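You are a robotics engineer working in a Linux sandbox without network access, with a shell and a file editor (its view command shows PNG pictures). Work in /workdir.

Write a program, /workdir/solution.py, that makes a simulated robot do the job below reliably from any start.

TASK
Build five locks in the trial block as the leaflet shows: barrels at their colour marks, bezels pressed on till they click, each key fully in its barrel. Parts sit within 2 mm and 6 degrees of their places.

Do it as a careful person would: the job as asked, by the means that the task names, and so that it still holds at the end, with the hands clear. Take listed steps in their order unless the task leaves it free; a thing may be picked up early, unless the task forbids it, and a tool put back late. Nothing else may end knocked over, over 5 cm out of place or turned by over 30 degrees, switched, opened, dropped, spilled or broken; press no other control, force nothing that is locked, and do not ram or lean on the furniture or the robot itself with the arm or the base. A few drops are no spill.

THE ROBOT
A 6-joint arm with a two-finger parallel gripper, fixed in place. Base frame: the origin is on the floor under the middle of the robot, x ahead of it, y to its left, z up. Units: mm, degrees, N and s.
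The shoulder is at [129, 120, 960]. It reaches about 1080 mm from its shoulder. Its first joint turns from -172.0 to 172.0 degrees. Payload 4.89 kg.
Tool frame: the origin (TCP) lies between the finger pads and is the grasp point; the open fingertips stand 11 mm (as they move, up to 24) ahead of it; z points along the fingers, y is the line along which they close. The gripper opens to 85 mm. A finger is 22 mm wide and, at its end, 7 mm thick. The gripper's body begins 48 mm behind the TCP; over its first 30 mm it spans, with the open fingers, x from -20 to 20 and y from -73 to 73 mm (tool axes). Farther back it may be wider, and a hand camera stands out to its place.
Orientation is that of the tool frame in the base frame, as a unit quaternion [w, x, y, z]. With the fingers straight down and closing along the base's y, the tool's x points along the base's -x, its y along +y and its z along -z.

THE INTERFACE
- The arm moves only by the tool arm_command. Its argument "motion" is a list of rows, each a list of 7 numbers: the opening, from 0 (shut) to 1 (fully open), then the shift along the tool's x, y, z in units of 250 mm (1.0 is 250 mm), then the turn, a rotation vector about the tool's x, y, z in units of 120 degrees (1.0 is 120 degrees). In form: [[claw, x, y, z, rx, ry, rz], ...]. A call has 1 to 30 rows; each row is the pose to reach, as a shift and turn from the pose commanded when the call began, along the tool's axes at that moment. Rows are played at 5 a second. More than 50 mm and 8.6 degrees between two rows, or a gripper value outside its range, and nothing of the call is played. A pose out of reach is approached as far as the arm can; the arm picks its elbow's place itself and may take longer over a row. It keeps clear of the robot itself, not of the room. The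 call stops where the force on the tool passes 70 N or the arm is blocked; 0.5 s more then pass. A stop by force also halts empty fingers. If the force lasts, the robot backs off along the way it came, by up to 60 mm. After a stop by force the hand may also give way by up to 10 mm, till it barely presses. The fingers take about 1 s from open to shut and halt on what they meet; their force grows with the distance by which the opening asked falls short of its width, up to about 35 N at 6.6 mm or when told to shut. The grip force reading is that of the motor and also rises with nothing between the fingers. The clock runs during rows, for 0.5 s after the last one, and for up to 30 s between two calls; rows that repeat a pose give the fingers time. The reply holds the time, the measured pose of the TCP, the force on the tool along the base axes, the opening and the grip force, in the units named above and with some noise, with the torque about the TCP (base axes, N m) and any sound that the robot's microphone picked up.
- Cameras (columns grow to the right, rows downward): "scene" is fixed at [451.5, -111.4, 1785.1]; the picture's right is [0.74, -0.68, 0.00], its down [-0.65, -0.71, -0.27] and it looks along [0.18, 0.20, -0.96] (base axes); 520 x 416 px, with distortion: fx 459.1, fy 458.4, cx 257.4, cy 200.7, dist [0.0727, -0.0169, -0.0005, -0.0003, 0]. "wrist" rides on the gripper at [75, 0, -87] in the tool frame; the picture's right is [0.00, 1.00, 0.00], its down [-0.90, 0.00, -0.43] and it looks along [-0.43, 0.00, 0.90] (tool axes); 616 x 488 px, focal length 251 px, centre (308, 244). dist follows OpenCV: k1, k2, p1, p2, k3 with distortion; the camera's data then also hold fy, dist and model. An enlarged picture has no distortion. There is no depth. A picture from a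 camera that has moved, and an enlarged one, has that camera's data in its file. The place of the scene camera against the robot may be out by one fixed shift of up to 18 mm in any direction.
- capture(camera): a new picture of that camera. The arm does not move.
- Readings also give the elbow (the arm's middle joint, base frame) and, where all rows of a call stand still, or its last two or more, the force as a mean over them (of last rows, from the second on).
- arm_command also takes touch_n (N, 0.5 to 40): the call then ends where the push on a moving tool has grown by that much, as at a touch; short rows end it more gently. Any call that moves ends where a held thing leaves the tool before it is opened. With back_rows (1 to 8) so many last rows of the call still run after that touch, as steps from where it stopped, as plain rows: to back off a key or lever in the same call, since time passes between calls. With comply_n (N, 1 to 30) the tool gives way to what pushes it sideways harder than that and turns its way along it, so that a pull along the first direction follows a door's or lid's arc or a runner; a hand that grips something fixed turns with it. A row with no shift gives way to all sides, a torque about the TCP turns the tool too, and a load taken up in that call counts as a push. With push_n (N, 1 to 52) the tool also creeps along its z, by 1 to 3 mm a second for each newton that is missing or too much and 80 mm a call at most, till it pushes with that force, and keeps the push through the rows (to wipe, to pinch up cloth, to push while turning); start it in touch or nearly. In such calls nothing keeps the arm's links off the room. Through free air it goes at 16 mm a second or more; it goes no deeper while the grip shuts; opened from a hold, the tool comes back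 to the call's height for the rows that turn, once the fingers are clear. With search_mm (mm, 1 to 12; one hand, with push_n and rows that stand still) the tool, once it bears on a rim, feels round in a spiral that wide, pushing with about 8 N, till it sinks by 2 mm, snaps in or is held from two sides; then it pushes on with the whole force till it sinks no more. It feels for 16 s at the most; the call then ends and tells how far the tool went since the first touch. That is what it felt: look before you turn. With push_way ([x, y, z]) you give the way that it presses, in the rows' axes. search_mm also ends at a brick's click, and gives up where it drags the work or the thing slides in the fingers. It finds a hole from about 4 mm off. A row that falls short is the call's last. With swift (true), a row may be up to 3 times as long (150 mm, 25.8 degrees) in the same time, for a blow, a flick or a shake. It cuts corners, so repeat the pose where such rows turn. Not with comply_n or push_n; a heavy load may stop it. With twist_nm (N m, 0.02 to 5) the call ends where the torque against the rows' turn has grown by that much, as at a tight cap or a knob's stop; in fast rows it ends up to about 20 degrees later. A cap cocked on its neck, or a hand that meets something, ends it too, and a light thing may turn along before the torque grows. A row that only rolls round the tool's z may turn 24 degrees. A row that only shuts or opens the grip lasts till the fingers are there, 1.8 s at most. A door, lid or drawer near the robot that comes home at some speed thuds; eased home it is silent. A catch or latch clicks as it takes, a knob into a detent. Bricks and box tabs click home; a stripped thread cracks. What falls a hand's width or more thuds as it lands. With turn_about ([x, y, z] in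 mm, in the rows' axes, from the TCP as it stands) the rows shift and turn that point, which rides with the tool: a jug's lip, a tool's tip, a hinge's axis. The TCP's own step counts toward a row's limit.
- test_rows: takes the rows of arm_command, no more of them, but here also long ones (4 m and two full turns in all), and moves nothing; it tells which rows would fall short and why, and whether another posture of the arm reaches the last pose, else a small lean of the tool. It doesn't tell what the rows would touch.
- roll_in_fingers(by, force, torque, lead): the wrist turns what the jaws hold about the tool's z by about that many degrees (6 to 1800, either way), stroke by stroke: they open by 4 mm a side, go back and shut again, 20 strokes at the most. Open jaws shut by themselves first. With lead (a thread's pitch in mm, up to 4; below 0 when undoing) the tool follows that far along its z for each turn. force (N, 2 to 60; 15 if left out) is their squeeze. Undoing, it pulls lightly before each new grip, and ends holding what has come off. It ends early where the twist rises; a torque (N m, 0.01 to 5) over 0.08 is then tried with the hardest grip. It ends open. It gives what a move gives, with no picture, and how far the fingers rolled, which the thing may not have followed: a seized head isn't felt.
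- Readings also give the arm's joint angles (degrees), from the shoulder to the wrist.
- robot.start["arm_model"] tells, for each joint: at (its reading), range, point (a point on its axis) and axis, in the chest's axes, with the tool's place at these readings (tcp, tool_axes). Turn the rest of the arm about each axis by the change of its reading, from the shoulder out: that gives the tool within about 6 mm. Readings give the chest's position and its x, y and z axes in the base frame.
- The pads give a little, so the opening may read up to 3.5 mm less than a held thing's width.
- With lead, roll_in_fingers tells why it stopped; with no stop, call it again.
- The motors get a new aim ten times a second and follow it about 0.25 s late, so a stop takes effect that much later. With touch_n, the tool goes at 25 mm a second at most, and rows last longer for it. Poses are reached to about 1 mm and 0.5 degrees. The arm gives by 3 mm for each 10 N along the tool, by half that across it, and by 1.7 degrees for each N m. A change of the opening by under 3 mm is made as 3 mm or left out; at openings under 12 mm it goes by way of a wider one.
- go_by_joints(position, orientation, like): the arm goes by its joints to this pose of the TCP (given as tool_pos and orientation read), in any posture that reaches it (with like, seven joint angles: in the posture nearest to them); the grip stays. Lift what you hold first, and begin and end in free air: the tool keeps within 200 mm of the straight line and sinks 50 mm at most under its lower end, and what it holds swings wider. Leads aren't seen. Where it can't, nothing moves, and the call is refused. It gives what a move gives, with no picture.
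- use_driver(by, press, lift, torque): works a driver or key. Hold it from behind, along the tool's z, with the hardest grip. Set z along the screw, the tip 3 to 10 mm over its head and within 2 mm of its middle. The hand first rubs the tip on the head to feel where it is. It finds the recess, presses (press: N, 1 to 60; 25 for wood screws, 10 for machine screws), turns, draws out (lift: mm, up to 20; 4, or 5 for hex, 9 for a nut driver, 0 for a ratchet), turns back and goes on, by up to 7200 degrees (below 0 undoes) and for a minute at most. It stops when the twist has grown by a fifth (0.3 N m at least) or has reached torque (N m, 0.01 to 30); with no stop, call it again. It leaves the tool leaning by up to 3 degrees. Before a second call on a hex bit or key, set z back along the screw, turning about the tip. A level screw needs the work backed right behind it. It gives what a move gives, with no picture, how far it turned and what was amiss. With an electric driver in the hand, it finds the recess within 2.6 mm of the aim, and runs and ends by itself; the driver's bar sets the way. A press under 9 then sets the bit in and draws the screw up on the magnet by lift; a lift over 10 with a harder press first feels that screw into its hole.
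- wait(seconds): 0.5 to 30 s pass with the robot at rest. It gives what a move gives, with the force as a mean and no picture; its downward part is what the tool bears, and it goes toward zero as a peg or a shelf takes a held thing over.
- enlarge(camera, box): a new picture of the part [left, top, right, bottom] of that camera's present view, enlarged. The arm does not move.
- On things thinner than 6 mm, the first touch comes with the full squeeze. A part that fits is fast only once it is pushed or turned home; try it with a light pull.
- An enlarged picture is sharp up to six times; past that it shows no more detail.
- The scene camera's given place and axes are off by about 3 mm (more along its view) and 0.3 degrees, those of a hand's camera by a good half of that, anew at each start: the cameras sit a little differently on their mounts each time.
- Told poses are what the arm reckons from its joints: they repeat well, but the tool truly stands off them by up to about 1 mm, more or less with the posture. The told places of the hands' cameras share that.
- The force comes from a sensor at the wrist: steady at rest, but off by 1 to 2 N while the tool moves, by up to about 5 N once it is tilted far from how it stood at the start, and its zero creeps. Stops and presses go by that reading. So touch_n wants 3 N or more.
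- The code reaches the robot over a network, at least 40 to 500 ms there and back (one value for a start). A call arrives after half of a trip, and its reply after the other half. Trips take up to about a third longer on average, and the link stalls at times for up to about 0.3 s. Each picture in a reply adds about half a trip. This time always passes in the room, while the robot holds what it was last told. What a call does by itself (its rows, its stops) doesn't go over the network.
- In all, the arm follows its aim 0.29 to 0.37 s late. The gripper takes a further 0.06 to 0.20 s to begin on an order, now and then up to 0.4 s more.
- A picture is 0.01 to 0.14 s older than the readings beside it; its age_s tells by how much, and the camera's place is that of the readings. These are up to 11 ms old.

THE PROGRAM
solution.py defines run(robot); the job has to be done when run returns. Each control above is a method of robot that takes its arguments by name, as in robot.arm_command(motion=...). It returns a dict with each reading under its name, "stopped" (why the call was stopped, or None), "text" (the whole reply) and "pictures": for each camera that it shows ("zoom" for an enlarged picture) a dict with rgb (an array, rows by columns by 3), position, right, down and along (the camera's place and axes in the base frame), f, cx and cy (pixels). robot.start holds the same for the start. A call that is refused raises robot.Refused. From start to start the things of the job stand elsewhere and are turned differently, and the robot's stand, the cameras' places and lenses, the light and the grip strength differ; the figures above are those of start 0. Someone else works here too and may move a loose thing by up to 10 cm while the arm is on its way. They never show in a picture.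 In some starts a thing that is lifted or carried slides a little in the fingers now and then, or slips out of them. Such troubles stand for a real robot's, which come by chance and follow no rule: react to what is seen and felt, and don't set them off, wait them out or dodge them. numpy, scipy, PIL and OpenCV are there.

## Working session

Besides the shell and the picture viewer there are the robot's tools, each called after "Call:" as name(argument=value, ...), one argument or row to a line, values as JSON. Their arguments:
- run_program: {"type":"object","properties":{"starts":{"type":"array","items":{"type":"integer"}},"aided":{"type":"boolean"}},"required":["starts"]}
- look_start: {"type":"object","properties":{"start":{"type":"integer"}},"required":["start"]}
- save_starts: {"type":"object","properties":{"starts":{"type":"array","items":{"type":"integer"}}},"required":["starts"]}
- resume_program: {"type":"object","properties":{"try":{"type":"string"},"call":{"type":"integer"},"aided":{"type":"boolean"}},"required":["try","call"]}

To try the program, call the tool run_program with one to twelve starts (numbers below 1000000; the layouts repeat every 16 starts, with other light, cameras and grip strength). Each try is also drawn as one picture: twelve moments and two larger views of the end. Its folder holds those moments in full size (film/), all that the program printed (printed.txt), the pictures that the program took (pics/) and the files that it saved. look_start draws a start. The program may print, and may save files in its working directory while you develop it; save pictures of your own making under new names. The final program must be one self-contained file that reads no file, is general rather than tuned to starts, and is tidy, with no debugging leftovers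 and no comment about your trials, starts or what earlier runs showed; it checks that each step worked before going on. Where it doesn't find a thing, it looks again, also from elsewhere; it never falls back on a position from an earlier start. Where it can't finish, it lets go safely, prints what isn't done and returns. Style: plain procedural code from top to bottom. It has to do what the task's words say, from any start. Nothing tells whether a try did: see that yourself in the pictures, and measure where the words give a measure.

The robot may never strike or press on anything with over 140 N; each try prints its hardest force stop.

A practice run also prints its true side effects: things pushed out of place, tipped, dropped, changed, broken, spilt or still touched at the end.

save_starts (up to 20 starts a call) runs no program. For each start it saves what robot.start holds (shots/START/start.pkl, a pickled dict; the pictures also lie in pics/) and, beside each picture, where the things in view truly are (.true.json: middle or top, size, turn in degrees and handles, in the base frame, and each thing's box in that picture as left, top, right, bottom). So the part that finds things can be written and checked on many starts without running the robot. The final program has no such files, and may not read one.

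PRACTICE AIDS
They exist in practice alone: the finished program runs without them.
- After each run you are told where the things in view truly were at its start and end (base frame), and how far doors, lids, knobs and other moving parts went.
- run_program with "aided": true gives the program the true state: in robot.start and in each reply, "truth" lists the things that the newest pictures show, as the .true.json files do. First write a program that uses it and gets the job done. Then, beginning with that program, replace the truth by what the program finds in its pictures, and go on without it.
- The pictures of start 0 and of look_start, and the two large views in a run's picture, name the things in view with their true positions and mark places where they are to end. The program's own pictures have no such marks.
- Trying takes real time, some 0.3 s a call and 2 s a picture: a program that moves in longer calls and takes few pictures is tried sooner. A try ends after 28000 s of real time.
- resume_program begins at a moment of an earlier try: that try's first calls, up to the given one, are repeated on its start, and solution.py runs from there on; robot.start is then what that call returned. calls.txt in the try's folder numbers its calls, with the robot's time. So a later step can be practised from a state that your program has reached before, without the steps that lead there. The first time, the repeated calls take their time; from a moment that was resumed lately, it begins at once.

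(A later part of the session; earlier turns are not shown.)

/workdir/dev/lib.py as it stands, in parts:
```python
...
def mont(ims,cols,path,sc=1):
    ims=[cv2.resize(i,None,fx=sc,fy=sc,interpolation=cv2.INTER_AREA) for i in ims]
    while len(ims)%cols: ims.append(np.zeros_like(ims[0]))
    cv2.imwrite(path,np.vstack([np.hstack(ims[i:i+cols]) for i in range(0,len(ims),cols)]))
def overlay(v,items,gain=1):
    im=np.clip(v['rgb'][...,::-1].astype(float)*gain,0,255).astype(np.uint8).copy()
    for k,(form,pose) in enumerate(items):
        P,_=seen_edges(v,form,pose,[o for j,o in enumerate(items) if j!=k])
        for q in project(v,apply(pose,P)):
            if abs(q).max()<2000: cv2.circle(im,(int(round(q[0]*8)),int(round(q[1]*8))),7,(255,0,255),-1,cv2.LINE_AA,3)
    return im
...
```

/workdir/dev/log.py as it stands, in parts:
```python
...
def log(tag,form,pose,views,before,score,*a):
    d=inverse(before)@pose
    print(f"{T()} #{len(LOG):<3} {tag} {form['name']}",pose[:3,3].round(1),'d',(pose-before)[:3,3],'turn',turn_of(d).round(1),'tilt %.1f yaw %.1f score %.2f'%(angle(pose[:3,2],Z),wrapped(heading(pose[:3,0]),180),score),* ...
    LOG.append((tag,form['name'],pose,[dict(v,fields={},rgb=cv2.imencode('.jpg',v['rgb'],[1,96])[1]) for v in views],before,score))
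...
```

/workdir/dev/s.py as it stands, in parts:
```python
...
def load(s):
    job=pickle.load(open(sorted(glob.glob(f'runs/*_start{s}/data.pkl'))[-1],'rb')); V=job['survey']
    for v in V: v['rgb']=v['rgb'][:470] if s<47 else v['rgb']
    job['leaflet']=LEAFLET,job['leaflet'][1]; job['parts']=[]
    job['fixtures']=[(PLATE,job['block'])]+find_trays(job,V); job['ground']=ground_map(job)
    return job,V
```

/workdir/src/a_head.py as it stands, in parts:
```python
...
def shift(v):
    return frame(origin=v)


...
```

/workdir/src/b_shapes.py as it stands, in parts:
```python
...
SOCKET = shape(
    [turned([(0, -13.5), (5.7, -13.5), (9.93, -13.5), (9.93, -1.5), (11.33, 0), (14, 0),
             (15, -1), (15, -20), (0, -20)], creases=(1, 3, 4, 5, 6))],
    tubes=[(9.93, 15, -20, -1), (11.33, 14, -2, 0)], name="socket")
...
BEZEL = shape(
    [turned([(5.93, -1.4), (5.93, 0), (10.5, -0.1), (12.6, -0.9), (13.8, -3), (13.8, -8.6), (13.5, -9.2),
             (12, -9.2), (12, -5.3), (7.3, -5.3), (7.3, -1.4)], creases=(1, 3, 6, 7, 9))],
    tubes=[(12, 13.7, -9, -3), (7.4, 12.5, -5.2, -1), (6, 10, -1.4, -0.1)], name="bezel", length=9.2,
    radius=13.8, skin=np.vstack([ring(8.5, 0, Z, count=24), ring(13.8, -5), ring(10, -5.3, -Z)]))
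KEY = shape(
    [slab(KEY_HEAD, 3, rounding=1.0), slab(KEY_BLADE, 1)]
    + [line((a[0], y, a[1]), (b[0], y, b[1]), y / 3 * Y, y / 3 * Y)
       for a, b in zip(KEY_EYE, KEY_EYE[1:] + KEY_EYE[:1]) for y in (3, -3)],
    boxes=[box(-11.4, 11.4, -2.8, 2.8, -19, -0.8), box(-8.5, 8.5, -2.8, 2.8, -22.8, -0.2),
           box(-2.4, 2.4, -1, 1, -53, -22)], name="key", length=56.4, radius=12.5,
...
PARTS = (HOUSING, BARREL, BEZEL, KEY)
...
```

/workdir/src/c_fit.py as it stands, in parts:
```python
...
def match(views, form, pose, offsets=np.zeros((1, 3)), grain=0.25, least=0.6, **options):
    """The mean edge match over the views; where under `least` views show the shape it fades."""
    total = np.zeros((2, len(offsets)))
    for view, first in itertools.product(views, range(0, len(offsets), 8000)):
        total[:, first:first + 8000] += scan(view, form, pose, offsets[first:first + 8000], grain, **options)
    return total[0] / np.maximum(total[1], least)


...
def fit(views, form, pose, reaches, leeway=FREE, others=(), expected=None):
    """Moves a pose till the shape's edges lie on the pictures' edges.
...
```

Call:
run_program(
  starts=[52,53],
)

```text
start 52: the program ran to its end; ended at 1169 s after 809 calls; force stops 0; side effects: none; picture: runs/016_start52/film.png
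truly, at the start (base frame, mm): lock housing middle [561.0, 9.0, 752.0], turned 66.0 degrees; red barrel middle [578.0, -88.0, 756.0], turned 128.0 degrees; lock housing middle [551.0, -210.0, 752.0], turned 153.0 degrees; yellow barrel middle [630.0, 231.0, 756.0], turned 129.0 degrees; lock housing middle [775.0, 72.0, 752.0], turned -110.0 degrees; green barrel middle [664.0, -119.0, 764.0], turned 76.0 degrees; lock housing middle [700.0, 216.0, 752.0], turned -158.0 degrees; blue barrel middle [635.0, 5.0, 764.0], turned -90.0 degrees; lock housing middle [585.0, -132.0, 752.0], turned 18.0 degrees; white barrel middle [692.0, 171.0, 756.0], turned 61.0 degrees; chrome bezel middle [697.0, -165.0, 745.0], turned -165.0 degrees; red trial key middle [699.0, -333.0, 776.0], turned -95.0 degrees; chrome bezel middle [622.0, -302.0, 753.0], turned -122.0 degrees; yellow trial key middle [691.0, -433.0, 776.0], turned -95.0 degrees; chrome bezel middle [562.0, -355.0, 745.0], turned -170.0 degrees; green trial key middle [703.0, -283.0, 776.0], turned -95.0 degrees
truly, at the end (base frame, mm): chrome bezel middle [815.0, -216.0, 784.0], turned -147.0 degrees; red trial key middle [815.0, -49.0, 786.0], turned -88.0 degrees; chrome bezel middle [815.0, -160.0, 784.0], turned -127.0 degrees; yellow trial key middle [815.0, -104.0, 786.0], turned -90.0 degrees; chrome bezel middle [815.0, -104.0, 784.0], turned -176.0 degrees; green trial key middle [815.0, -160.0, 786.0], turned -90.0 degrees; chrome bezel middle [815.0, -272.0, 784.0], turned -95.0 degrees; blue trial key middle [815.0, -217.0, 786.0], turned -89.0 degrees; chrome bezel middle [815.0, -48.0, 784.0], turned -99.0 degrees; white trial key middle [815.0, -273.0, 786.0], turned -89.0 degrees; leaflet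 middle [1043.0, -34.0, 873.0], turned -103.0 degrees
, None, 0.04, 73)
 845 SURVEY 21 views 13s gone new lacking ['key']
 845 == key 0
      peak [1079. -260.  751.] ('key', None, 0.05, 88)
      peak [ 831. -758.  751.] ('key', None, 0.08, 89)
 904 SURVEY 21 views 13s gone new lacking ['key']
 904 == key 0
      peak [1079. -262.  751.] ('key', None, 0.04, 72)
      peak [ 831. -758.  751.] ('key', None, 0.09, 85)
 966 SURVEY 21 views 13s gone new lacking ['key']
 966 == key 0
      peak [1079. -260.  751.] ('key', None, 0.04, 73)
      peak [ 829. -758.  751.] ('key', None, 0.08, 87)
1026 SURVEY 21 views 14s gone new lacking ['key']
1026 == key 0
      peak [1077. -262.  751.] ('key', None, 0.05, 72)
      peak [ 829. -758.  751.] ('key', None, 0.09, 85)
1087 SURVEY 21 views 14s gone new lacking ['key']
1087 == key 0
      peak [1079. -260.  751.] ('key', None, 0.04, 74)
      peak [ 831. -758.  751.] ('key', None, 0.09, 85)
1149 SURVEY 21 views 13s gone new lacking ['key']
Not done: key 1
block [ 815.  -160.   739.5] 0.0
real 1403 s

start 53: the program ran to its end; ended at 763 s after 449 calls; force stops 0; side effects: none; picture: runs/016_start53/film.png
truly, at the start (base frame, mm): lock housing middle [601.0, -39.0, 752.0], turned 126.0 degrees; red barrel middle [728.0, 56.0, 764.0], turned 29.0 degrees; lock housing middle [647.0, 180.0, 752.0], turned 13.0 degrees; yellow barrel middle [701.0, 304.0, 756.0], turned -84.0 degrees; lock housing middle [777.0, -68.0, 752.0], turned -12.0 degrees; green barrel middle [721.0, -66.0, 756.0], turned -9.0 degrees; lock housing middle [910.0, 122.0, 752.0], turned -21.0 degrees; blue barrel middle [625.0, 134.0, 756.0], turned -140.0 degrees; lock housing middle [854.0, 168.0, 752.0], turned -21.0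 degrees; white barrel middle [736.0, 184.0, 764.0], turned 40.0 degrees; chrome bezel middle [733.0, -136.0, 753.0], turned -58.0 degrees; red trial key middle [769.0, -237.0, 776.0], turned -93.0 degrees; chrome bezel middle [642.0, -170.0, 745.0], turned 104.0 degrees; yellow trial key middle [764.0, -337.0, 776.0], turned -93.0 degrees; chrome bezel middle [636.0, -278.0, 745.0], turned -96.0 degrees; green trial key middle [771.0, -187.0, 776.0], turned -93.0 degrees
truly, at the end (base frame, mm): red barrel middle [865.0, 52.0, 771.0], turned 91.0 degrees; green barrel middle [865.0, -60.0, 771.0], turned -90.0 degrees; white barrel middle [865.0, -172.0, 771.0], turned 90.0 degrees; chrome bezel middle [865.0, -172.0, 784.0], turned -66.0 degrees; red trial key middle [865.0, 52.0, 786.0], turned -90.0 degrees; chrome bezel middle [865.0, -60.0, 784.0], turned 107.0 degrees; yellow trial key middle [865.0, -5.0, 786.0], turned -89.0 degrees; chrome bezel middle [865.0, 52.0, 784.0], turned -95.0 degrees; green trial key middle [865.0, -60.0, 786.0], turned -90.0 degrees; chrome bezel middle [865.0, -116.0, 784.0], turned 177.0 degrees; blue trial key middle [865.0, -116.0, 786.0], turned -90.0 degrees; chrome bezel middle [865.0, -4.0, 784.0], turned 39.0 degrees; white trial key middle [865.0, -172.0, 786.0], turned -90.0 degrees; leaflet middle [1067.0, -177.0, 873.0], turned -105.0 degrees; barrel board middle [734.0, 114.0, 750.0], turned -94.0 degrees; key board middle [734.0, -235.0, 755.0], turned -93.0 degrees
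 -0.4, 1.2] TOUCH
      push 15  [-0.1 -0.2  0.1] [-3.2, 0.0, 15.3] click 
 726 #80  see_seat key [864.5  -4.2 814.4] d [-0.3 -0.2  1. ] turn [0.1 0.1 1.1] tilt 0.1 yaw -89.0 score 0.75 yellow h -0.2
 726 == key 4
 728 #81  inspect key [ 768.5 -237.8  805.2] d [-0.  -0.6  0. ] turn [ 0.2 -0.   1. ] tilt 1.4 yaw 87.3 score 0.65 red
      plan 0.0s cost 0.3 spare 12 w 24 pick tilt 1 yaw -3 put tilt 0 yaw -0 [-0.   0.   5.8]
 730 #82  pick key [ 768.4 -237.8  805.1] d [-0.1 -0.  -0. ] turn [-0.  -0.1 -0.1] tilt 1.5 yaw 87.3 score 0.68 red
 743 #83  held key [865.2  52.  864.8] d [-0.   0.1 -0.1] turn [-0.2  0.2  0. ] tilt 0.5 yaw 89.8 score 0.72 open 24.4 
      target [ 0.3 -0.   0. ]
      down insert [-0.1 -0.1 10.4] [0.1, -0.1, 1.0] TOUCH
      push 15  [-0.1 -0.3 -0.3] [-3.0, 0.0, 14.5] click 
 760 #84  see_seat key [864.6  52.1 814.2] d [-0.4  0.   0.4] turn [ 0.  -0.1  0. ] tilt 0.1 yaw 89.9 score 0.63 red h -0.4
All five locks are built.
block [864.8 -60.  740.5] -0.1
real 828 s
```

```bash
cd /workdir; grep -v "peak" runs/016_start52/printed.txt | cut -c1-200 | head -230
```

```text
  54 SURVEY 21 views 11s gone new keyy0.53 keyw0.46 keyr0.43 keyg0.46 keyb0.57 bezg0.70 bezg0.63 bezg0.56 houg0.73 barr0.87 bary0.84 bezg0.50 bezg0.65 houg0.77 houg0.66 barw0.82 houg0.73 houg0.72 barg
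  54 == housing 0
  72 #0   inspect housing [ 585.1 -132.3  764.4] d [ 0.2  0.  -0. ] turn [0.1 0.1 0.3] tilt 0.4 yaw 17.6 score 0.79 grey
      plan 0.1s cost 0.4 spare 12 w 23 pick tilt 0 yaw -50 put tilt 0 yaw 23 [-0.   0.  17.2]
  75 #1   pick housing [ 585.1 -132.4  764.5] d [-0.  -0.1  0. ] turn [0.  0.2 0.2] tilt 0.6 yaw 17.8 score 0.67 grey
  86 #2   held housing [ 814.7 -272.1  817.4] d [-0.  -0.  -0.1] turn [ 0.2  0.  -0. ] tilt 0.1 yaw 89.9 score 0.66 open 20.8 
      target [-0.2  0.3  0. ]
      down insert [ 0.1 -0.   0.7] [0.4, -0.2, 1.9] 
  96 #3   see_seat housing [ 815.  -272.1  783.1] d [ 0.  -0.1  0.1] turn [ 0.6 -0.1 -0.1] tilt 0.6 yaw 89.9 score 0.82 grey h 0.5
  96 == housing 1
  99 #4   inspect housing [ 550.4 -210.2  764.2] d [-0.  -0.2 -0. ] turn [-0.1 -0.   0.2] tilt 0.3 yaw -26.2 score 0.83 grey
      plan 0.0s cost 0.3 spare 12 w 23 pick tilt 0 yaw 41 put tilt 0 yaw -22 [-0.  -0.  17.2]
 101 #5   pick housing [ 550.5 -210.   764.3] d [0.1 0.1 0.1] turn [ 0.  -0.  -0.7] tilt 0.3 yaw -26.9 score 0.75 grey
 112 #6   held housing [ 815.7 -215.3  817.8] d [ 0.2 -0.1  0.3] turn [ 0.3 -0.3 -0. ] tilt 0.2 yaw -90.0 score 0.67 open 20.8 
      target [0.1 0.2 0. ]
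      down insert [-0.3  0.3  0.8] [0.5, 0.3, -0.1] TOUCH
 122 #7   see_seat housing [ 815.4 -215.6  782.8] d [ 0.4  0.4 -0.6] turn [ 0.1 -0.2 -0.2] tilt 0.2 yaw 89.8 score 0.81 grey h 0.2
 122 == housing 2
 125 #8   inspect housing [774.5  71.4 764.1] d [-0.2  0.1 -0. ] turn [0.1 0.  0.2] tilt 0.3 yaw 70.2 score 0.75 grey
      plan 0.0s cost 0.1 spare 12 w 23 pick tilt 0 yaw 3 put tilt 0 yaw 23 [-0.   0.  17.2]
 126 #9   pick housing [774.6  71.8 764.1] d [ 0.1  0.4 -0. ] turn [ 0.2 -0.1 -0.2] tilt 0.4 yaw 70.1 score 0.73 grey
 136 #10  held housing [ 815.8 -160.3  817.3] d [0.1 0.  0.1] turn [ 0.5  0.  -0. ] tilt 0.5 yaw -90.0 score 0.69 open 20.8 
      target [0.1 0.  0. ]
      down insert [ 0.6  0.1 -0.6] [0.3, 0.2, -0.4] 
 146 #11  see_seat housing [ 815.5 -160.   782.6] d [ 0.6  0.  -1.2] turn [0.5 0.  0. ] tilt 0.5 yaw -90.0 score 0.78 grey h 0.0
 146 == housing 3
 148 #12  inspect housing [561.1   8.8 764.2] d [ 0.6 -0.  -0. ] turn [-0.1 -0.1  0.2] tilt 0.3 yaw 65.9 score 0.74 grey
      plan 0.0s cost 0.1 spare 12 w 23 pick tilt 0 yaw -2 put tilt 0 yaw 23 [-0.  -0.  17.2]
 150 #13  pick housing [560.9   9.1 764.1] d [-0.2  0.3 -0.1] turn [-0.4 -0.  -0.2] tilt 0.3 yaw 65.7 score 0.75 grey
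 160 #14  held housing [ 815.4 -103.8  818.2] d [0.1 0.1 0.3] turn [-0.7  0.  -0. ] tilt 0.6 yaw 89.9 score 0.67 open 20.8 
      target [-0.1  0.2  0. ]
      down insert [0.2 0.3 0.6] [-0.3, 0.5, 2.8] 
 170 #15  see_seat housing [ 815.2 -103.8  783.3] d [ 0.2  0.2 -0.5] turn [1.1 0.2 0.2] tilt 1.1 yaw -89.8 score 0.76 grey h 0.7
 170 == housing 4
 173 #16  inspect housing [699.7 215.5 764.1] d [ 0.   0.2 -0. ] turn [ 0.   0.1 -0.1] tilt 0.2 yaw 21.7 score 0.73 grey
      plan 0.0s cost 0.4 spare 12 w 23 pick tilt 0 yaw -46 put tilt 0 yaw 23 [-0.   0.  17.2]
 175 #17  pick housing [699.5 215.2 764.1] d [-0.2 -0.3  0. ] turn [ 0.   0.2 -0.2] tilt 0.4 yaw 21.5 score 0.75 grey
 186 #18  held housing [815.  -46.9 819.2] d [0.6 0.3 2.2] turn [ 0.5  0.2 -0. ] tilt 0.2 yaw 89.7 score 0.71 open 20.8 SLID
 187 #19  held housing [815.1 -47.8 818.4] d [-0.1 -0.   0.1] turn [ 0. -0. -0.] tilt 0.2 yaw -89.7 score 0.73 open 20.8 
      target [-0.1  0.2  0. ]
      down insert [0.1 0.1 2. ] [0.4, -0.3, -0.4] 
 197 #20  see_seat housing [815.4 -48.5 782.7] d [ 0.4 -0.5 -1.1] turn [0.9 0.  0.7] tilt 0.9 yaw -89.3 score 0.80 grey h 0.1
 197 == barrel 0
 199 #21  inspect barrel [692.  170.3 773.3] d [-0.1  0.1  0. ] turn [0.1 0.  1.9] tilt 0.3 yaw 62.1 score 0.96 white
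      plan 0.1s cost 0.6 spare 12 w 14 pick tilt 0 yaw -17 put tilt 0 yaw 11 [-0.   0.  18.4]
 201 #22  pick barrel [692.  170.3 773.3] d [0. 0. 0.] turn [ 0.   0.1 -0.2] tilt 0.2 yaw 61.9 score 0.84 white
 212 #23  held barrel [ 815.7 -272.2  833.1] d [-0.3 -0.1 -0.9] turn [-0.1  0.2 -0. ] tilt 0.1 yaw 89.8 score 0.64 open 14.4 
      target [0.5 0.2 0. ]
      down insert [-0.2  0.4  3.4] [0.1, 0.0, 0.0] 
 223 #24  see_seat barrel [ 814.9 -271.8  786.7] d [-0.   0.3  0.6] turn [0.4 0.1 0.2] tilt 0.4 yaw -89.8 score 0.76 white h 0.2
 223 == barrel 1
 226 #25  inspect barrel [635.    4.9 781. ] d [0. 0. 0.] turn [0.  0.  0.9] tilt 0.1 yaw 89.3 score 0.95 blue
      plan 0.1s cost 0.5 spare 12 w 14 pick tilt 0 yaw 11 put tilt 0 yaw 11 [-0.   0.  18.4]
 227 #26  pick barrel [635.   5. 781.] d [-0.   0.1  0. ] turn [0.1 0.  0.4] tilt 0.1 yaw 89.7 score 0.89 blue
 237 #27  held barrel [ 815.2 -216.8  835. ] d [ 0.   0.  -0.1] turn [ 0.2 -0.5  0. ] tilt 0.6 yaw 90.0 score 0.74 open 14.4 
      target [0.1 0.2 0. ]
      down insert [ 0.1 -0.3  2.6] [0.5, 0.2, -0.5] 
 248 #28  see_seat barrel [ 815.  -216.4  786.5] d [ 0.  -0.4  0. ] turn [0.5 0.1 0.2] tilt 0.5 yaw -89.8 score 0.84 blue h 0.0
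 248 == barrel 2
 250 #29  inspect barrel [ 663.6 -119.2  781.1] d [-0.1 -0.2  0. ] turn [0.1 0.  0.1] tilt 0.1 yaw 76.3 score 0.92 green
      plan 0.1s cost 0.5 spare 12 w 14 pick tilt 0 yaw -2 put tilt 0 yaw 11 [-0.   0.  18.4]
 252 #30  pick barrel [ 664.  -118.8  781.2] d [0.3 0.4 0.1] turn [-0.1 -0.2  0.3] tilt 0.2 yaw 76.6 score 0.78 green
 260 #31  held barrel [ 815.1 -160.3  835. ] d [-0.  -0.  -0.2] turn [-0.1  0.4 -0. ] tilt 0.5 yaw 89.8 score 0.78 open 14.4 
      target [0.1 0.1 0. ]
      down insert [-0.1 -0.2  3.4] [0.1, 0.2, -0.3] 
 271 #32  see_seat barrel [ 814.9 -160.3  786.7] d [-0.  -0.3  0.2] turn [0.4 0.  0.2] tilt 0.4 yaw -89.8 score 0.80 green h 0.2
 271 == barrel 3
 274 #33  inspect barrel [629.6 230.8 773.8] d [0.1 0.  0. ] turn [ 0.  -0.   1.2] tilt 0.0 yaw -50.3 score 0.96 yellow
      plan 0.1s cost 0.6 spare 12 w 14 pick tilt 0 yaw 28 put tilt 0 yaw -11 [-0.  -0.  18.4]
 276 #34  pick barrel [629.4 231.  773.7] d [-0.2  0.1 -0.1] turn [-0.1  0.  -0.3] tilt 0.1 yaw -50.6 score 0.91 yellow
 287 #35  held barrel [ 813.9 -104.8  834.4] d [-0.   0.  -0.3] turn [-0.1 -0.2  0. ] tilt 0.3 yaw 89.9 score 0.77 open 14.4 
      target [0.4 0.  0. ]
      down insert [ 0.6  0.2 24.4] [-0.6, 0.4, -0.3] TOUCH
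      push 7  [0.2 0.3 2. ] [-1.3, 0.8, 7.9]  
 300 #36  see_seat barrel [ 815.5 -104.1  786. ] d [ 0.5 -0.  -0.9] turn [ 0.5  0.1 -0.6] tilt 0.5 yaw 89.4 score 0.86 yellow h -0.5
 300 == barrel 4
 302 #37  inspect barrel [577.6 -87.7 773.4] d [0.1 0.  0. ] turn [ 0.1 -0.  -1.8] tilt 0.2 yaw -51.6 score 0.94 red
      plan 0.1s cost 0.6 spare 12 w 14 pick tilt 0 yaw 27 put tilt 0 yaw -11 [-0.  -0.  18.4]
 304 #38  pick barrel [577.5 -87.6 773.4] d [-0.   0.2  0. ] turn [-0.  -0.1  0.1] tilt 0.2 yaw -51.5 score 0.88 red
 314 #39  held barrel [815.5 -48.  835.4] d [0.1 0.  0.1] turn [-0.1 -0.3 -0. ] tilt 0.3 yaw 89.8 score 0.74 open 14.4 
      target [0.1 0.1 0. ]
      down insert [-0.1 -0.1  2.6] [0.0, -0.2, -0.8] 
 324 #40  see_seat barrel [815.2 -48.4 786.2] d [ 0.3 -0.3 -0.3] turn [ 0.3 -0.1 -0.2] tilt 0.3 yaw 89.8 score 0.79 red h -0.3
 324 == bezel 0
 328 #41  inspect bezel [ 624.9 -376.4  757.2] d [ 0.1 -0.1 -0. ] turn [ 0. -0. -2.] tilt 0.0 yaw 0.4 score 0.69 grey
      plan 0.1s cost 0.0 spare 12 w 28 pick tilt 0 yaw 0 put tilt 0 yaw 0 [-0.   0.  16.1]
 330 #42  pick bezel [ 625.1 -376.3  757.3] d [0.1 0.1 0.1] turn [ 0.  -0.  -0.7] tilt 0.0 yaw -0.3 score 0.70 grey
 341 #43  held bezel [ 814.9 -272.8  815.1] d [-0.   0.  -0.1] turn [-0.   0.3 -0. ] tilt 0.1 yaw -0.3 score 0.50 open 27.2 
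      target [0. 0. 0.]
      down insert [0.3 0.8 0.4] [0.1, 0.1, 2.1] 
 349 #44  see_seat bezel [ 814.9 -271.6  789.8] d [-0.1  0.4  0.3] turn [ 0.2  0.  -1.6] tilt 0.2 yaw 88.4 score 0.73 grey h 1.5
      down press [-0.2 -0.3  1.5] [0.8, 0.5, 0.9] TOUCH
      push 28  [ 0.1 -0.6 -2.2] [-5.4, 1.6, 27.0] click 
 364 #45  see_seat bezel [ 815.3 -271.9  788.4] d [ 0.3  0.1 -0.4] turn [ 0.  -0.  -0.8] tilt 0.0 yaw 89.2 score 0.73 grey h 0.0
 364 == bezel 1
 366 #46  inspect bezel [ 696.4 -165.1  749.5] d [-0.1 -0.1 -0. ] turn [-0. -0. -2.] tilt 0.1 yaw 10.2 score 0.61 grey
      plan 0.1s cost 0.1 spare 12 w 28 pick tilt 0 yaw -20 put tilt 0 yaw 0 [-0.   0.  16.1]
 367 #47  pick bezel [ 696.7 -165.3  749.5] d [ 0.3 -0.2  0.1] turn [-0.  -0.  -0.9] tilt 0.1 yaw 9.2 score 0.67 grey
 376 #48  held bezel [ 814.9 -215.6  814.6] d [0. 0. 0.] turn [ 0.2  0.3 -0. ] tilt 0.4 yaw 29.9 score 0.61 open 26.2 
      target [-0.1 -0.1  0. ]
      down insert [0.1 0.2 0.6] [0.0, 0.3, 0.2] TOUCH
 385 #49  see_seat bezel [ 814.9 -216.1  789.5] d [-0.1 -0.1  0.3] turn [ 0.   0.1 -2.1] tilt 0.1 yaw 87.9 score 0.79 grey h 1.1
      down press [-0.2 -0.3  1.8] [0.1, -0.1, 0.4] TOUCH
      push 28  [ 0.3 -0.5 -1.8] [-7.9, 3.8, 28.5] click 
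 400 #50  see_seat bezel [ 815.4 -216.2  788.3] d [ 0.4 -0.1 -0.4] turn [-0.  0. -2.] tilt 0.0 yaw 88.0 score 0.82 grey h -0.0
 400 == bezel 2
 402 #51  inspect bezel [ 621.9 -302.1  757.5] d [ 0.1 -0.2 -0. ] turn [ 0.  -0.  -1.1] tilt 0.1 yaw 5.8 score 0.69 grey
      plan 0.1s cost 0.0 spare 12 w 28 pick tilt 0 yaw 6 put tilt 0 yaw 0 [-0.   0.  16.1]
 403 #52  pick bezel [ 622.  -301.9  757.6] d [0.1 0.2 0. ] turn [ 0.  -0.  -0.7] tilt 0.1 yaw 5.0 score 0.70 grey
 413 #53  held bezel [ 815.3 -159.8  814.4] d [ 0.  0. -0.] turn [ 0.   0.2 -0. ] tilt 0.3 yaw 0.0 score 0.54 open 26.9 
      target [-0.1 -0.2  0. ]
      down insert [0.1 0.5 0.6] [0.3, -0.1, 0.2] TOUCH
 423 #54  see_seat bezel [ 815.2 -160.1  789.9] d [ 0.2 -0.1 -0.1] turn [ 0.1  0.1 -0.5] tilt 0.1 yaw 89.5 score 0.74 grey h 1.5
      down press [ 0.4 -0.3  1.4] [-0.1, 0.1, 0.2] TOUCH
      push 28  [ 0.5 -0.5 -2. ] [-7.0, 3.1, 27.1] click 
 437 #55  see_seat bezel [ 815.2 -160.4  787.9] d [ 0.2 -0.4 -0.1] turn [-0.1 -0.  -2.5] tilt 0.1 yaw 87.5 score 0.82 grey h -0.5
 437 == bezel 3
 440 #56  inspect bezel [ 562.4 -354.7  749.1] d [ 0.3 -0.3 -0. ] turn [ 0.  -0.  -0.5] tilt 0.1 yaw 6.4 score 0.63 grey
      plan 0.1s cost 0.0 spare 12 w 28 pick tilt 0 yaw 6 put tilt 0 yaw 0 [-0.   0.  16.1]
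 441 #57  pick bezel [ 562.5 -354.4  749.2] d [0.1 0.3 0. ] turn [ 0. -0.  0.] tilt 0.1 yaw 6.4 score 0.59 grey
 452 #58  held bezel [ 814.8 -103.6  815. ] d [-0.1 -0.  -0.2] turn [-0.  -0.1 -0. ] tilt 0.4 yaw 0.2 score 0.55 open 27.2 
      target [-0.2  0.1  0. ]
      down insert [-0.1  0.3  0.4] [0.7, 0.5, 0.0] TOUCH
 462 #59  see_seat bezel [ 814.3 -104.   789.9] d [-0.6  0.   1.5] turn [ 0.2 -0.  -2.8] tilt 0.2 yaw 87.2 score 0.79 grey h 1.5
      down press [0.6 0.6 1.1] [0.4, 0.8, 0.6] TOUCH
      push 28  [ 0.8  0.5 -2.2] [-3.9, 2.8, 27.3] click 
 476 #60  see_seat bezel [ 814.7 -103.9  788.6] d [-0.2  0.1  0.6] turn [ 0.2 -0.  -2.3] tilt 0.2 yaw 87.7 score 0.79 grey h 0.2
 476 == bezel 4
 479 #61  inspect bezel [ 620.9 -426.6  757.2] d [ 0.  -0.3 -0. ] turn [ 0.  -0.   1.6] tilt 0.1 yaw 3.9 score 0.71 grey
      plan 0.1s cost 0.0 spare 12 w 28 pick tilt 0 yaw 4 put tilt 0 yaw 0 [-0.   0.  16.1]
 481 #62  pick bezel [ 621.1 -426.4  757.3] d [0.2 0.1 0.1] turn [ 0.  -0.  -0.1] tilt 0.1 yaw 3.8 score 0.65 grey
 492 #63  held bezel [815.9 -47.7 815.7] d [ 0.1 -0.   0.4] turn [0.  0.1 0. ] tilt 0.3 yaw -0.1 score 0.51 open 27.5 
      target [0.2 0.4 0. ]
      down insert [ 0.7 -0.2  0.3] [-0.7, 0.2, 0.5] TOUCH
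 502 #64  see_seat bezel [815.6 -48.3 789.6] d [ 0.6 -0.3 -0.7] turn [0.1 0.1 0.5] tilt 0.1 yaw -89.5 score 0.77 grey h 1.3
      down press [-0.2 -0.2  1.5] [0.0, 0.3, 0.9] TOUCH
      push 28  [-0.4 -0.2 -1.8] [-7.6, 2.3, 28.2] click 
 516 #65  see_seat bezel [815.5 -48.2 788.5] d [ 0.5 -0.2 -0.7] turn [ 0.1  0.  -1.7] tilt 0.1 yaw 88.3 score 0.79 grey h 0.1
 516 == key 0
 519 #66  inspect key [ 694.4 -383.6  804.1] d [-0.1 -0.   0. ] turn [ 0.2  0.  -0.1] tilt 0.6 yaw 85.1 score 0.54 white
      plan 0.0s cost 0.1 spare 12 w 24 pick tilt 1 yaw -5 put tilt 0 yaw 0 [-0.   0.   5.8]
 520 #67  pick key [ 694.5 -383.6  804.1] d [ 0.1 -0.   0. ] turn [ 0.1 -0.1 -0. ] tilt 0.6 yaw 85.1 score 0.55 white
 529 #68  held key [ 814.9 -272.   862.4] d [0.1 0.2 0.2] turn [-0.1 -0.7 -0.3] tilt 0.7 yaw 89.5 score 0.52 open 24.3 
      target [0.4 0.  0. ]
      down insert [ 0.1 -0.1 10.1] [-0.2, 0.1, -0.4] TOUCH
      push 15  [ 0.5 -0.2 -0.1] [-3.3, 2.2, 15.5] click 
 544 #69  see_seat key [ 814.8 -272.4  822.6] d [-0.2 -0.4 -0.2] turn [0.4 0.3 0.5] tilt 0.4 yaw -89.5 score 0.29 white h 9.0
Trying again: no key is seen in its place
 547 #70  see_seat key [ 814.8 -272.4  822. ] d [-0.2 -0.4  0. ] turn [0.3 0.2 0.6] tilt 0.4 yaw -89.4 score 0.29 white h 8.4
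 559 SURVEY 6 views 6s gone new lacking ['key']
 559 == key 0
 607 SURVEY 21 views 14s gone new lacking ['key']
 607 == key 0
 668 SURVEY 21 views 14s gone new lacking ['key']
 668 == key 1
 690 #71  inspect key [ 706.3 -234.3  804. ] d [-0.2 -0.4  0. ] turn [ 0.2 -0.   0.3] tilt 0.7 yaw 85.5 score 0.55 blue
      plan 0.0s cost 0.2 spare 12 w 24 pick tilt 1 yaw -5 put tilt 0 yaw 0 [-0.   0.   5.8]
 692 #72  pick key [ 706.5 -234.3  804.1] d [0.1 0.  0. ] turn [ 0.  -0.2 -0.1] tilt 0.9 yaw 85.4 score 0.63 blue
 700 #73  held key [ 815.4 -215.4  863. ] d [0.1 0.2 0.2] turn [-0.7 -0.7 -0.4] tilt 1.3 yaw 89.5 score 0.47 open 24.3 
      target [0.4 0.  0. ]
      down insert [-0.1 -0.2 10.9] [0.6, 0.4, -0.5] TOUCH
      push 15  [ 0.5 -0.5  0.1] [-2.9, 1.9, 15.3] click 
 715 #74  see_seat key [ 815.3 -216.9  813.5] d [ 0.4 -0.9 -0.5] turn [ 0.1 -0.   0.6] tilt 0.1 yaw -89.4 score 0.57 blue h -0.1
 715 == key 2
 717 #75  inspect key [ 702.3 -284.2  804. ] d [-0.3 -0.4  0. ] turn [ 0.1 -0.  -0.4] tilt 1.3 yaw 85.5 score 0.59 green
      plan 0.0s cost 0.3 spare 12 w 24 pick tilt 1 yaw -5 put tilt 0 yaw 0 [-0.   0.   5.8]
 718 #76  pick key [ 702.3 -284.3  804.1] d [ 0.1 -0.1  0. ] turn [ 0.1 -0.1 -0.1] tilt 1.4 yaw 85.4 score 0.62 green
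 727 #77  held key [ 814.6 -159.6  862.8] d [-0.1 -0.  -0.3] turn [-0.2 -0.5 -0.1] tilt 0.9 yaw -89.8 score 0.47 open 24.3 
      target [ 0.5 -0.   0. ]
      down insert [-0.5  0.1 11.2] [-0.6, 0.2, -0.3] TOUCH
      push 15  [ 0.3 -0.5  0.7] [-4.1, 0.1, 13.7] click 
 741 #78  see_seat key [ 815.3 -160.5  814.1] d [ 0.3 -0.5  0.1] turn [ 0.2  0.  -0. ] tilt 0.2 yaw 90.0 score 0.67 green h 0.5
 741 == key 3
 745 #79  inspect key [ 690.4 -433.8  804.4] d [-0.  -0.5 -0. ] turn [ 0.2  0.  -0.5] tilt 1.2 yaw 85.3 score 0.56 yellow
      plan 0.0s cost 0.3 spare 12 w 24 pick tilt 1 yaw -5 put tilt 0 yaw 0 [-0.   0.   5.8]
 747 #80  pick key [ 690.4 -433.8  804.4] d [ 0.1 -0.   0. ] turn [ 0.  -0.1  0.1] tilt 1.3 yaw 85.4 score 0.62 yellow
 759 #81  held key [ 814.9 -103.6  862.3] d [ 0. -0. -0.] turn [ 0.  -0.1  0.1] tilt 0.5 yaw -90.0 score 0.67 open 24.3 
      target [-0.3  0.   0. ]
      down insert [ 0.3  0.1 10.9] [-0.1, 0.3, -1.0] TOUCH
      push 15  [ 0.5 -0.2  0.3] [-2.7, 1.1, 14.2] click 
 773 #82  see_seat key [ 814.8 -104.5  813.4] d [-0.2 -0.4  1. ] turn [0.2 0.2 0.6] tilt 0.3 yaw -89.4 score 0.67 yellow h -0.2
 773 == key 4
 776 #83  inspect key [ 698.7 -334.5  803.9] d [ 0.1 -1.   0. ] turn [-0.  0. -2.] tilt 1.6 yaw 82.5 score 0.49 red
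      plan 0.0s cost 0.3 spare 12 w 24 pick tilt 2 yaw -7 put tilt 0 yaw 0 [-0.   0.   5.8]
 777 #84  pick key [ 698.4 -334.4  804. ] d [-0.3  0.1  0. ] turn [ 0.1 -0.1  3. ] tilt 1.6 yaw 85.6 score 0.65 red
 788 #85  held key [814.9 -47.7 863. ] d [ 0.1 -0.   0.4] turn [ 0.2 -0.3  0.6] tilt 0.3 yaw -89.6 score 0.65 open 25.0 
      target [0.3 0.  0. ]
      down insert [-0.2  0.2 10.9] [0.7, 0.0, -0.6] TOUCH
      push 15  [ 1.1 -0.5  0.4] [-4.1, 1.5, 15.9] click 
 802 #86  see_seat key [814.7 -48.7 814.1] d [-0.2 -0.7  0.9] turn [0.2 0.3 2.2] tilt 0.4 yaw -87.8 score 0.63 red h 0.5
 802 == key 0
 845 SURVEY 21 views 13s gone new lacking ['key']
 845 == key 0
 904 SURVEY 21 views 13s gone new lacking ['key']
 904 == key 0
 966 SURVEY 21 views 13s gone new lacking ['key']
 966 == key 0
1026 SURVEY 21 views 14s gone new lacking ['key']
1026 == key 0
1087 SURVEY 21 views 14s gone new lacking ['key']
1087 == key 0
1149 SURVEY 21 views 13s gone new lacking ['key']
Not done: key 1
block [ 815.  -160.   739.5] 0.0
real 1403 s
                                                                                                                                                                                                        
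```

View /workdir/runs/016_start53/film.png

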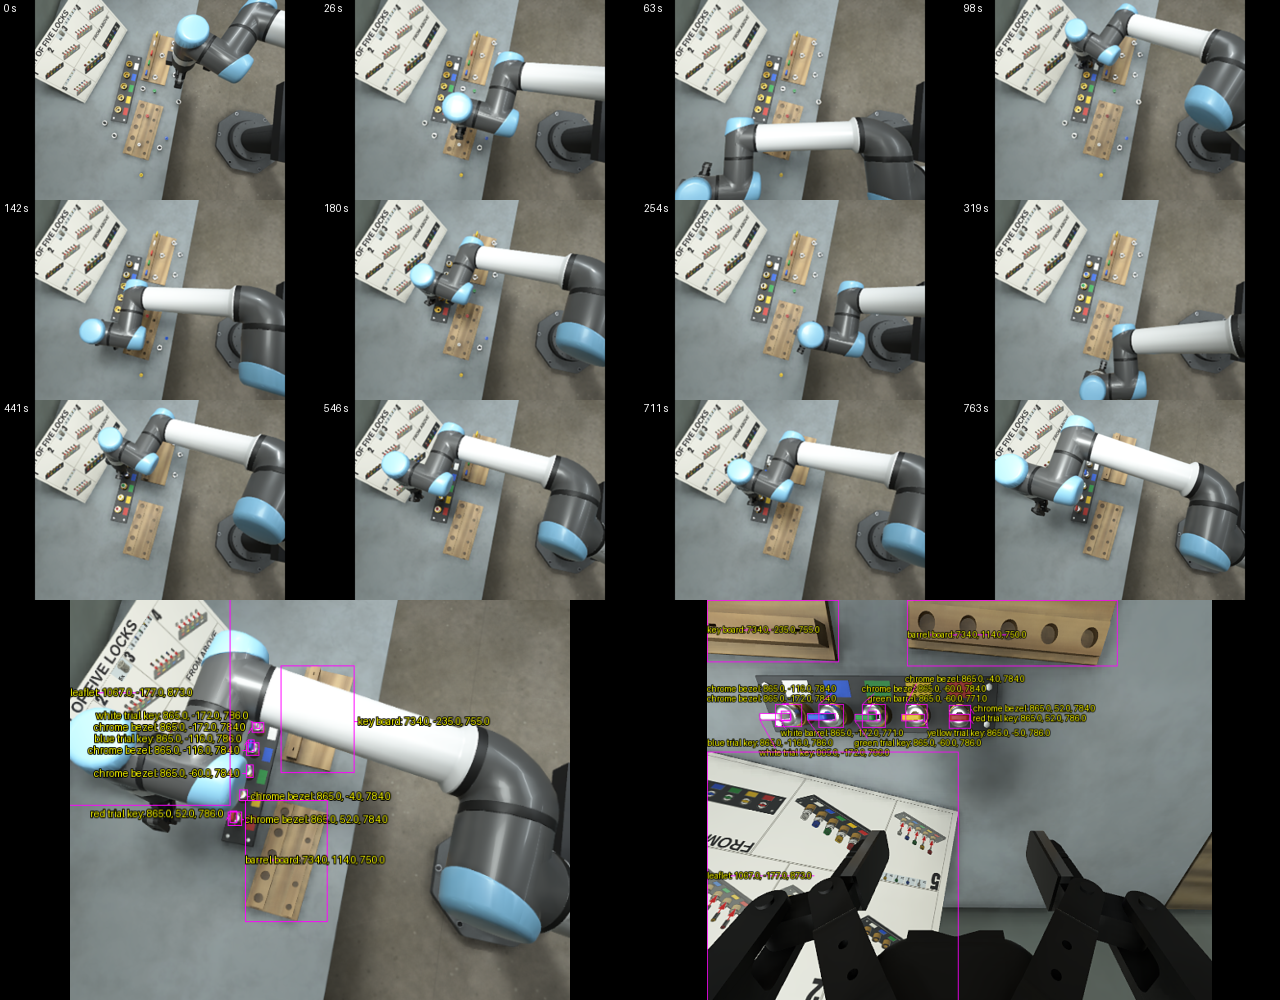

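```bash
cd /workdir; cat dev/show.py; python3 dev/show.py runs/016_start52 0.7 4 69 74 78 82
```

```text
exec(open('/workdir/dev/lib.py').read())
L=pickle.load(open(sys.argv[1]+'/log.pkl','rb')); F={f['name']:f for f in (*PARTS,SOCKET)}
ims=[]; sc=float(sys.argv[2]); cols=int(sys.argv[3])
for k in (map(int,sys.argv[4:]) if sys.argv[4:] else range(len(L))):
    tag,name,pose,views,before,score=L[k]; v=dict(views[-1])
    if v['rgb'].ndim<3: v['rgb']=cv2.imdecode(v['rgb'],1)
    v['rgb']=np.uint8(255*(v['rgb']/255.)**.75)
    im=overlay(v,[(F[name],pose)]); cv2.putText(im,f'{k} {tag} {score:.2f}',(5,25),0,.9,(0,255,255),2); ims.append(cv2.resize(im,(616,488)))
mont(ims,cols,'/workdir/pics/a.png',sc)
```

View /workdir/pics/a.png

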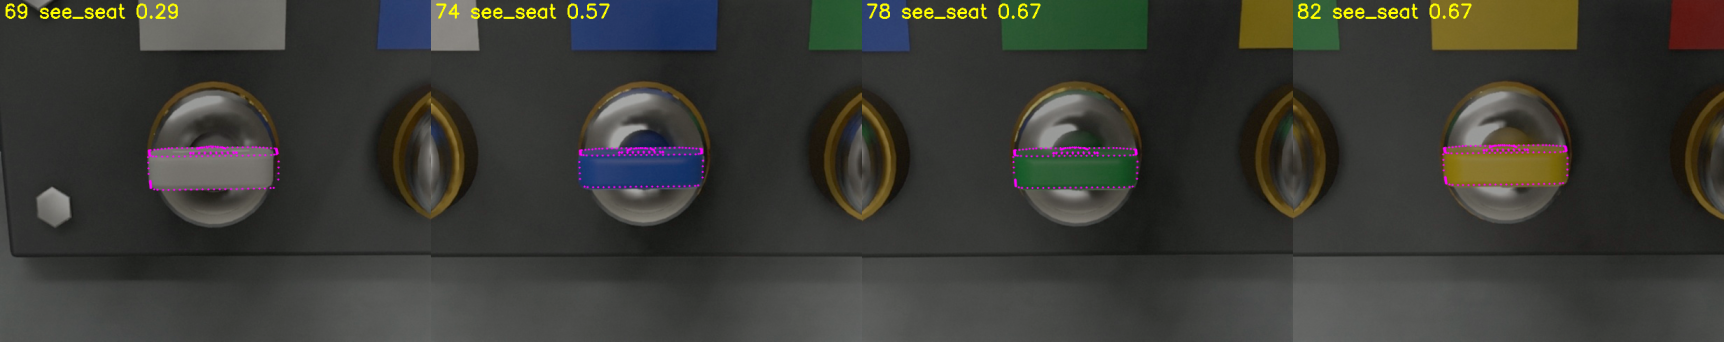

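```bash
cd /workdir; cat dev/lib.py; cat dev/t27.py | head -30; cat > dev/t28.py <<'E'
exec(open('/workdir/dev/lib.py').read())
L=pickle.load(open(sys.argv[1]+'/log.pkl','rb')); F={f['name']:f for f in (*PARTS,SOCKET)}
ims=[]
for k in map(int,sys.argv[2:]):
    tag,name,pose,views,before,score=L[k]
    views=[dict(v,rgb=cv2.imdecode(v['rgb'],1)) for v in views]
    g=before.copy(); g[2,3]=773.5+40.1
    hs=np.arange(-1.2,12,.6)
    others=[(BEZEL,shift((14.9-40.1)*Z)@g)]
    print(k,np.round(100*match(views,KEY,g,np.outer(hs,Z),grain=.4,others=others)))
    for v in views: print('  ',np.round(100*match([v],KEY,g,np.outer(hs,Z),grain=.4,others=others)))
    p=fit(views,KEY,g,(2,1.5,1.2,1.2,.9,.7,.5,.35),(0.6, 0.6, 2, 0.7, 0.7, 10),others)
    print((p-g)[:3,3],match(views,KEY,p,grain=.3,others=others))
    for v in views:
        v['rgb']=np.uint8(255*(v['rgb']/255.)**.75); ims.append(cv2.resize(overlay(v,[(KEY,p)]),(616,488)))
mont(ims,4,'/workdir/pics/a.png',.7)
E
python3 dev/t28.py runs/016_start52 69 74
```

```text
import pickle,time,glob,json,sys,os
exec(''.join(open(f).read() for f in sorted(glob.glob('/workdir/src/*.py'))))
np.set_printoptions(precision=2,suppress=True,linewidth=170)
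def mont(ims,cols,path,sc=1):
    ims=[cv2.resize(i,None,fx=sc,fy=sc,interpolation=cv2.INTER_AREA) for i in ims]
    while len(ims)%cols: ims.append(np.zeros_like(ims[0]))
    cv2.imwrite(path,np.vstack([np.hstack(ims[i:i+cols]) for i in range(0,len(ims),cols)]))
def overlay(v,items,gain=1):
    im=np.clip(v['rgb'][...,::-1].astype(float)*gain,0,255).astype(np.uint8).copy()
    for k,(form,pose) in enumerate(items):
        P,_=seen_edges(v,form,pose,[o for j,o in enumerate(items) if j!=k])
        for q in project(v,apply(pose,P)):
            if abs(q).max()<2000: cv2.circle(im,(int(round(q[0]*8)),int(round(q[1]*8))),7,(255,0,255),-1,cv2.LINE_AA,3)
    return im
def loadpic(f):
    p=json.load(open(f[:-4]+'.json')); p['rgb']=cv2.imread(f)[...,::-1].copy(); return p
def v0(p):
    m=np.load('/workdir/dev/m0.npy'); v=view_of(p); v['at']=v['at']+m[:3]@v['axes']; v['axes']=Rotation.from_rotvec(m[3:]/100).as_matrix()@v['axes']; return v
def rectify(v,c,yaw,w,h,s=20,tick=1):
    ex=turn(yaw*Z)[:3,0]; ey=np.cross(ex,Z)
    A,B=np.meshgrid((np.arange(int(w*s))+.5)/s-w/2,(np.arange(int(h*s))+.5)/s-h/2)
    im=sample(v['rgb'][...,::-1].copy(),project(v,np.array(c,float)+A[...,None]*ex+B[...,None]*ey)).copy()
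    for k in range(0,w+1,tick): cv2.line(im,(int(k*s),0),(int(k*s),12 if k%(5*tick)==0 else 6),(0,0,255),1)
    for k in range(0,h+1,tick): cv2.line(im,(0,int(k*s)),(12 if k%(5*tick)==0 else 6,int(k*s)),(0,0,255),1)
    return im
exec(open('/workdir/dev/lib.py').read())
F={f['name']:f for f in PARTS}
def state(run,k=0):
    st,V=pickle.load(open(run+'/surveys.pkl','rb'))[k]; job=pickle.loads(st)
    for v in V: v['rgb']=cv2.imdecode(v['rgb'],1)
    for p in job['parts']: p['form']=F[p['form']['name']]
    job['leaflet']=LEAFLET,job['leaflet'][1]
    job['fixtures']=[(min((PLATE,HOLED_TRAY,KEY_TRAY),key=lambda g:abs(len(g['edges'])-len(f['edges']))),p) for f,p in job['fixtures']]
    return job,V
def showplan(job,part,place):
    form=part['form']; aligned=form is KEY or (form is not BEZEL and is_upright(part['pose']))
    goals=[shift(form["proud"]*Z)@seat(job,form,place,yaw) for yaw in ((90,-90) if aligned else range(0,360,15))]
    t=time.time(); r=plan(job,part,goals,not aligned,most_early(form))
    if not r: return 'NONE %.1fs'%(time.time()-t)
    p,g=part['pose']@r['grasp'],r['goal']@r['grasp']
    return '%.1fs c%.0f sp%d pick %.0f/%.0f put %.0f/%.0f %s'%(time.time()-t,r['cost'],r['spare'],angle(p[:3,2],-Z),wrapped(heading(p[:3,1])-90),angle(g[:3,2],-Z),wrapped(heading(g[:3,1])-90),inverse(r['grasp'])[:3,3].round())
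if __name__=='__main__':
    job,V=state('runs/015_start53'); update_parts(job,V)
    for p in job['parts'][::3]: print(p['form']['name'],showplan(job,p,2))
    job['parts']=[p for p in job['parts'] if p['form'] is KEY]
    spot=next(free_spots(job)); print(spot)
    for form,tilt in ((KEY,88),(HOUSING,87),(BARREL,88),(BEZEL,180),(BEZEL,90)):
        for pose in laid(form,spot,tilt)[::3]:
            print(form['name'],tilt,pose[:3,2].round(1),*[showplan(job,dict(form=form,pose=pose),k) for k in (0,4)],sep=' | ')
69 [ 7.  8. 10.  8.  6.  5.  5.  5.  4.  4.  4.  5.  7.  9. 10. 12. 14. 15. 15. 14. 14. 13.]
   [  2.   4.   6.   2.  -2.  -5.  -6.  -7.  -9. -10. -12. -12. -10.  -8.  -7.  -5.  -2.  -1.  -2.  -4.  -4.  -7.]
   [13. 13. 13. 14. 14. 14. 15. 16. 17. 18. 20. 22. 24. 26. 27. 29. 31. 32. 32. 33. 33. 33.]
[ 0.06 -0.71  0.35] [0.36]
74 [18. 19. 20. 20. 18. 14. 12. 11. 10.  9.  9.  8.  8.  8. 10. 12. 14. 14. 14. 13. 12. 11.]
   [ 3.  5.  8.  9.  6. -2. -3. -5. -6. -6. -4. -5. -4. -3.  2.  5.  8.  8.  7.  4.  1. -1.]
   [32. 32. 32. 31. 30. 29. 28. 26. 25. 24. 22. 21. 20. 18. 18. 18. 19. 20. 21. 22. 23. 24.]
[ 0.37 -0.94 -0.12] [0.48]
```

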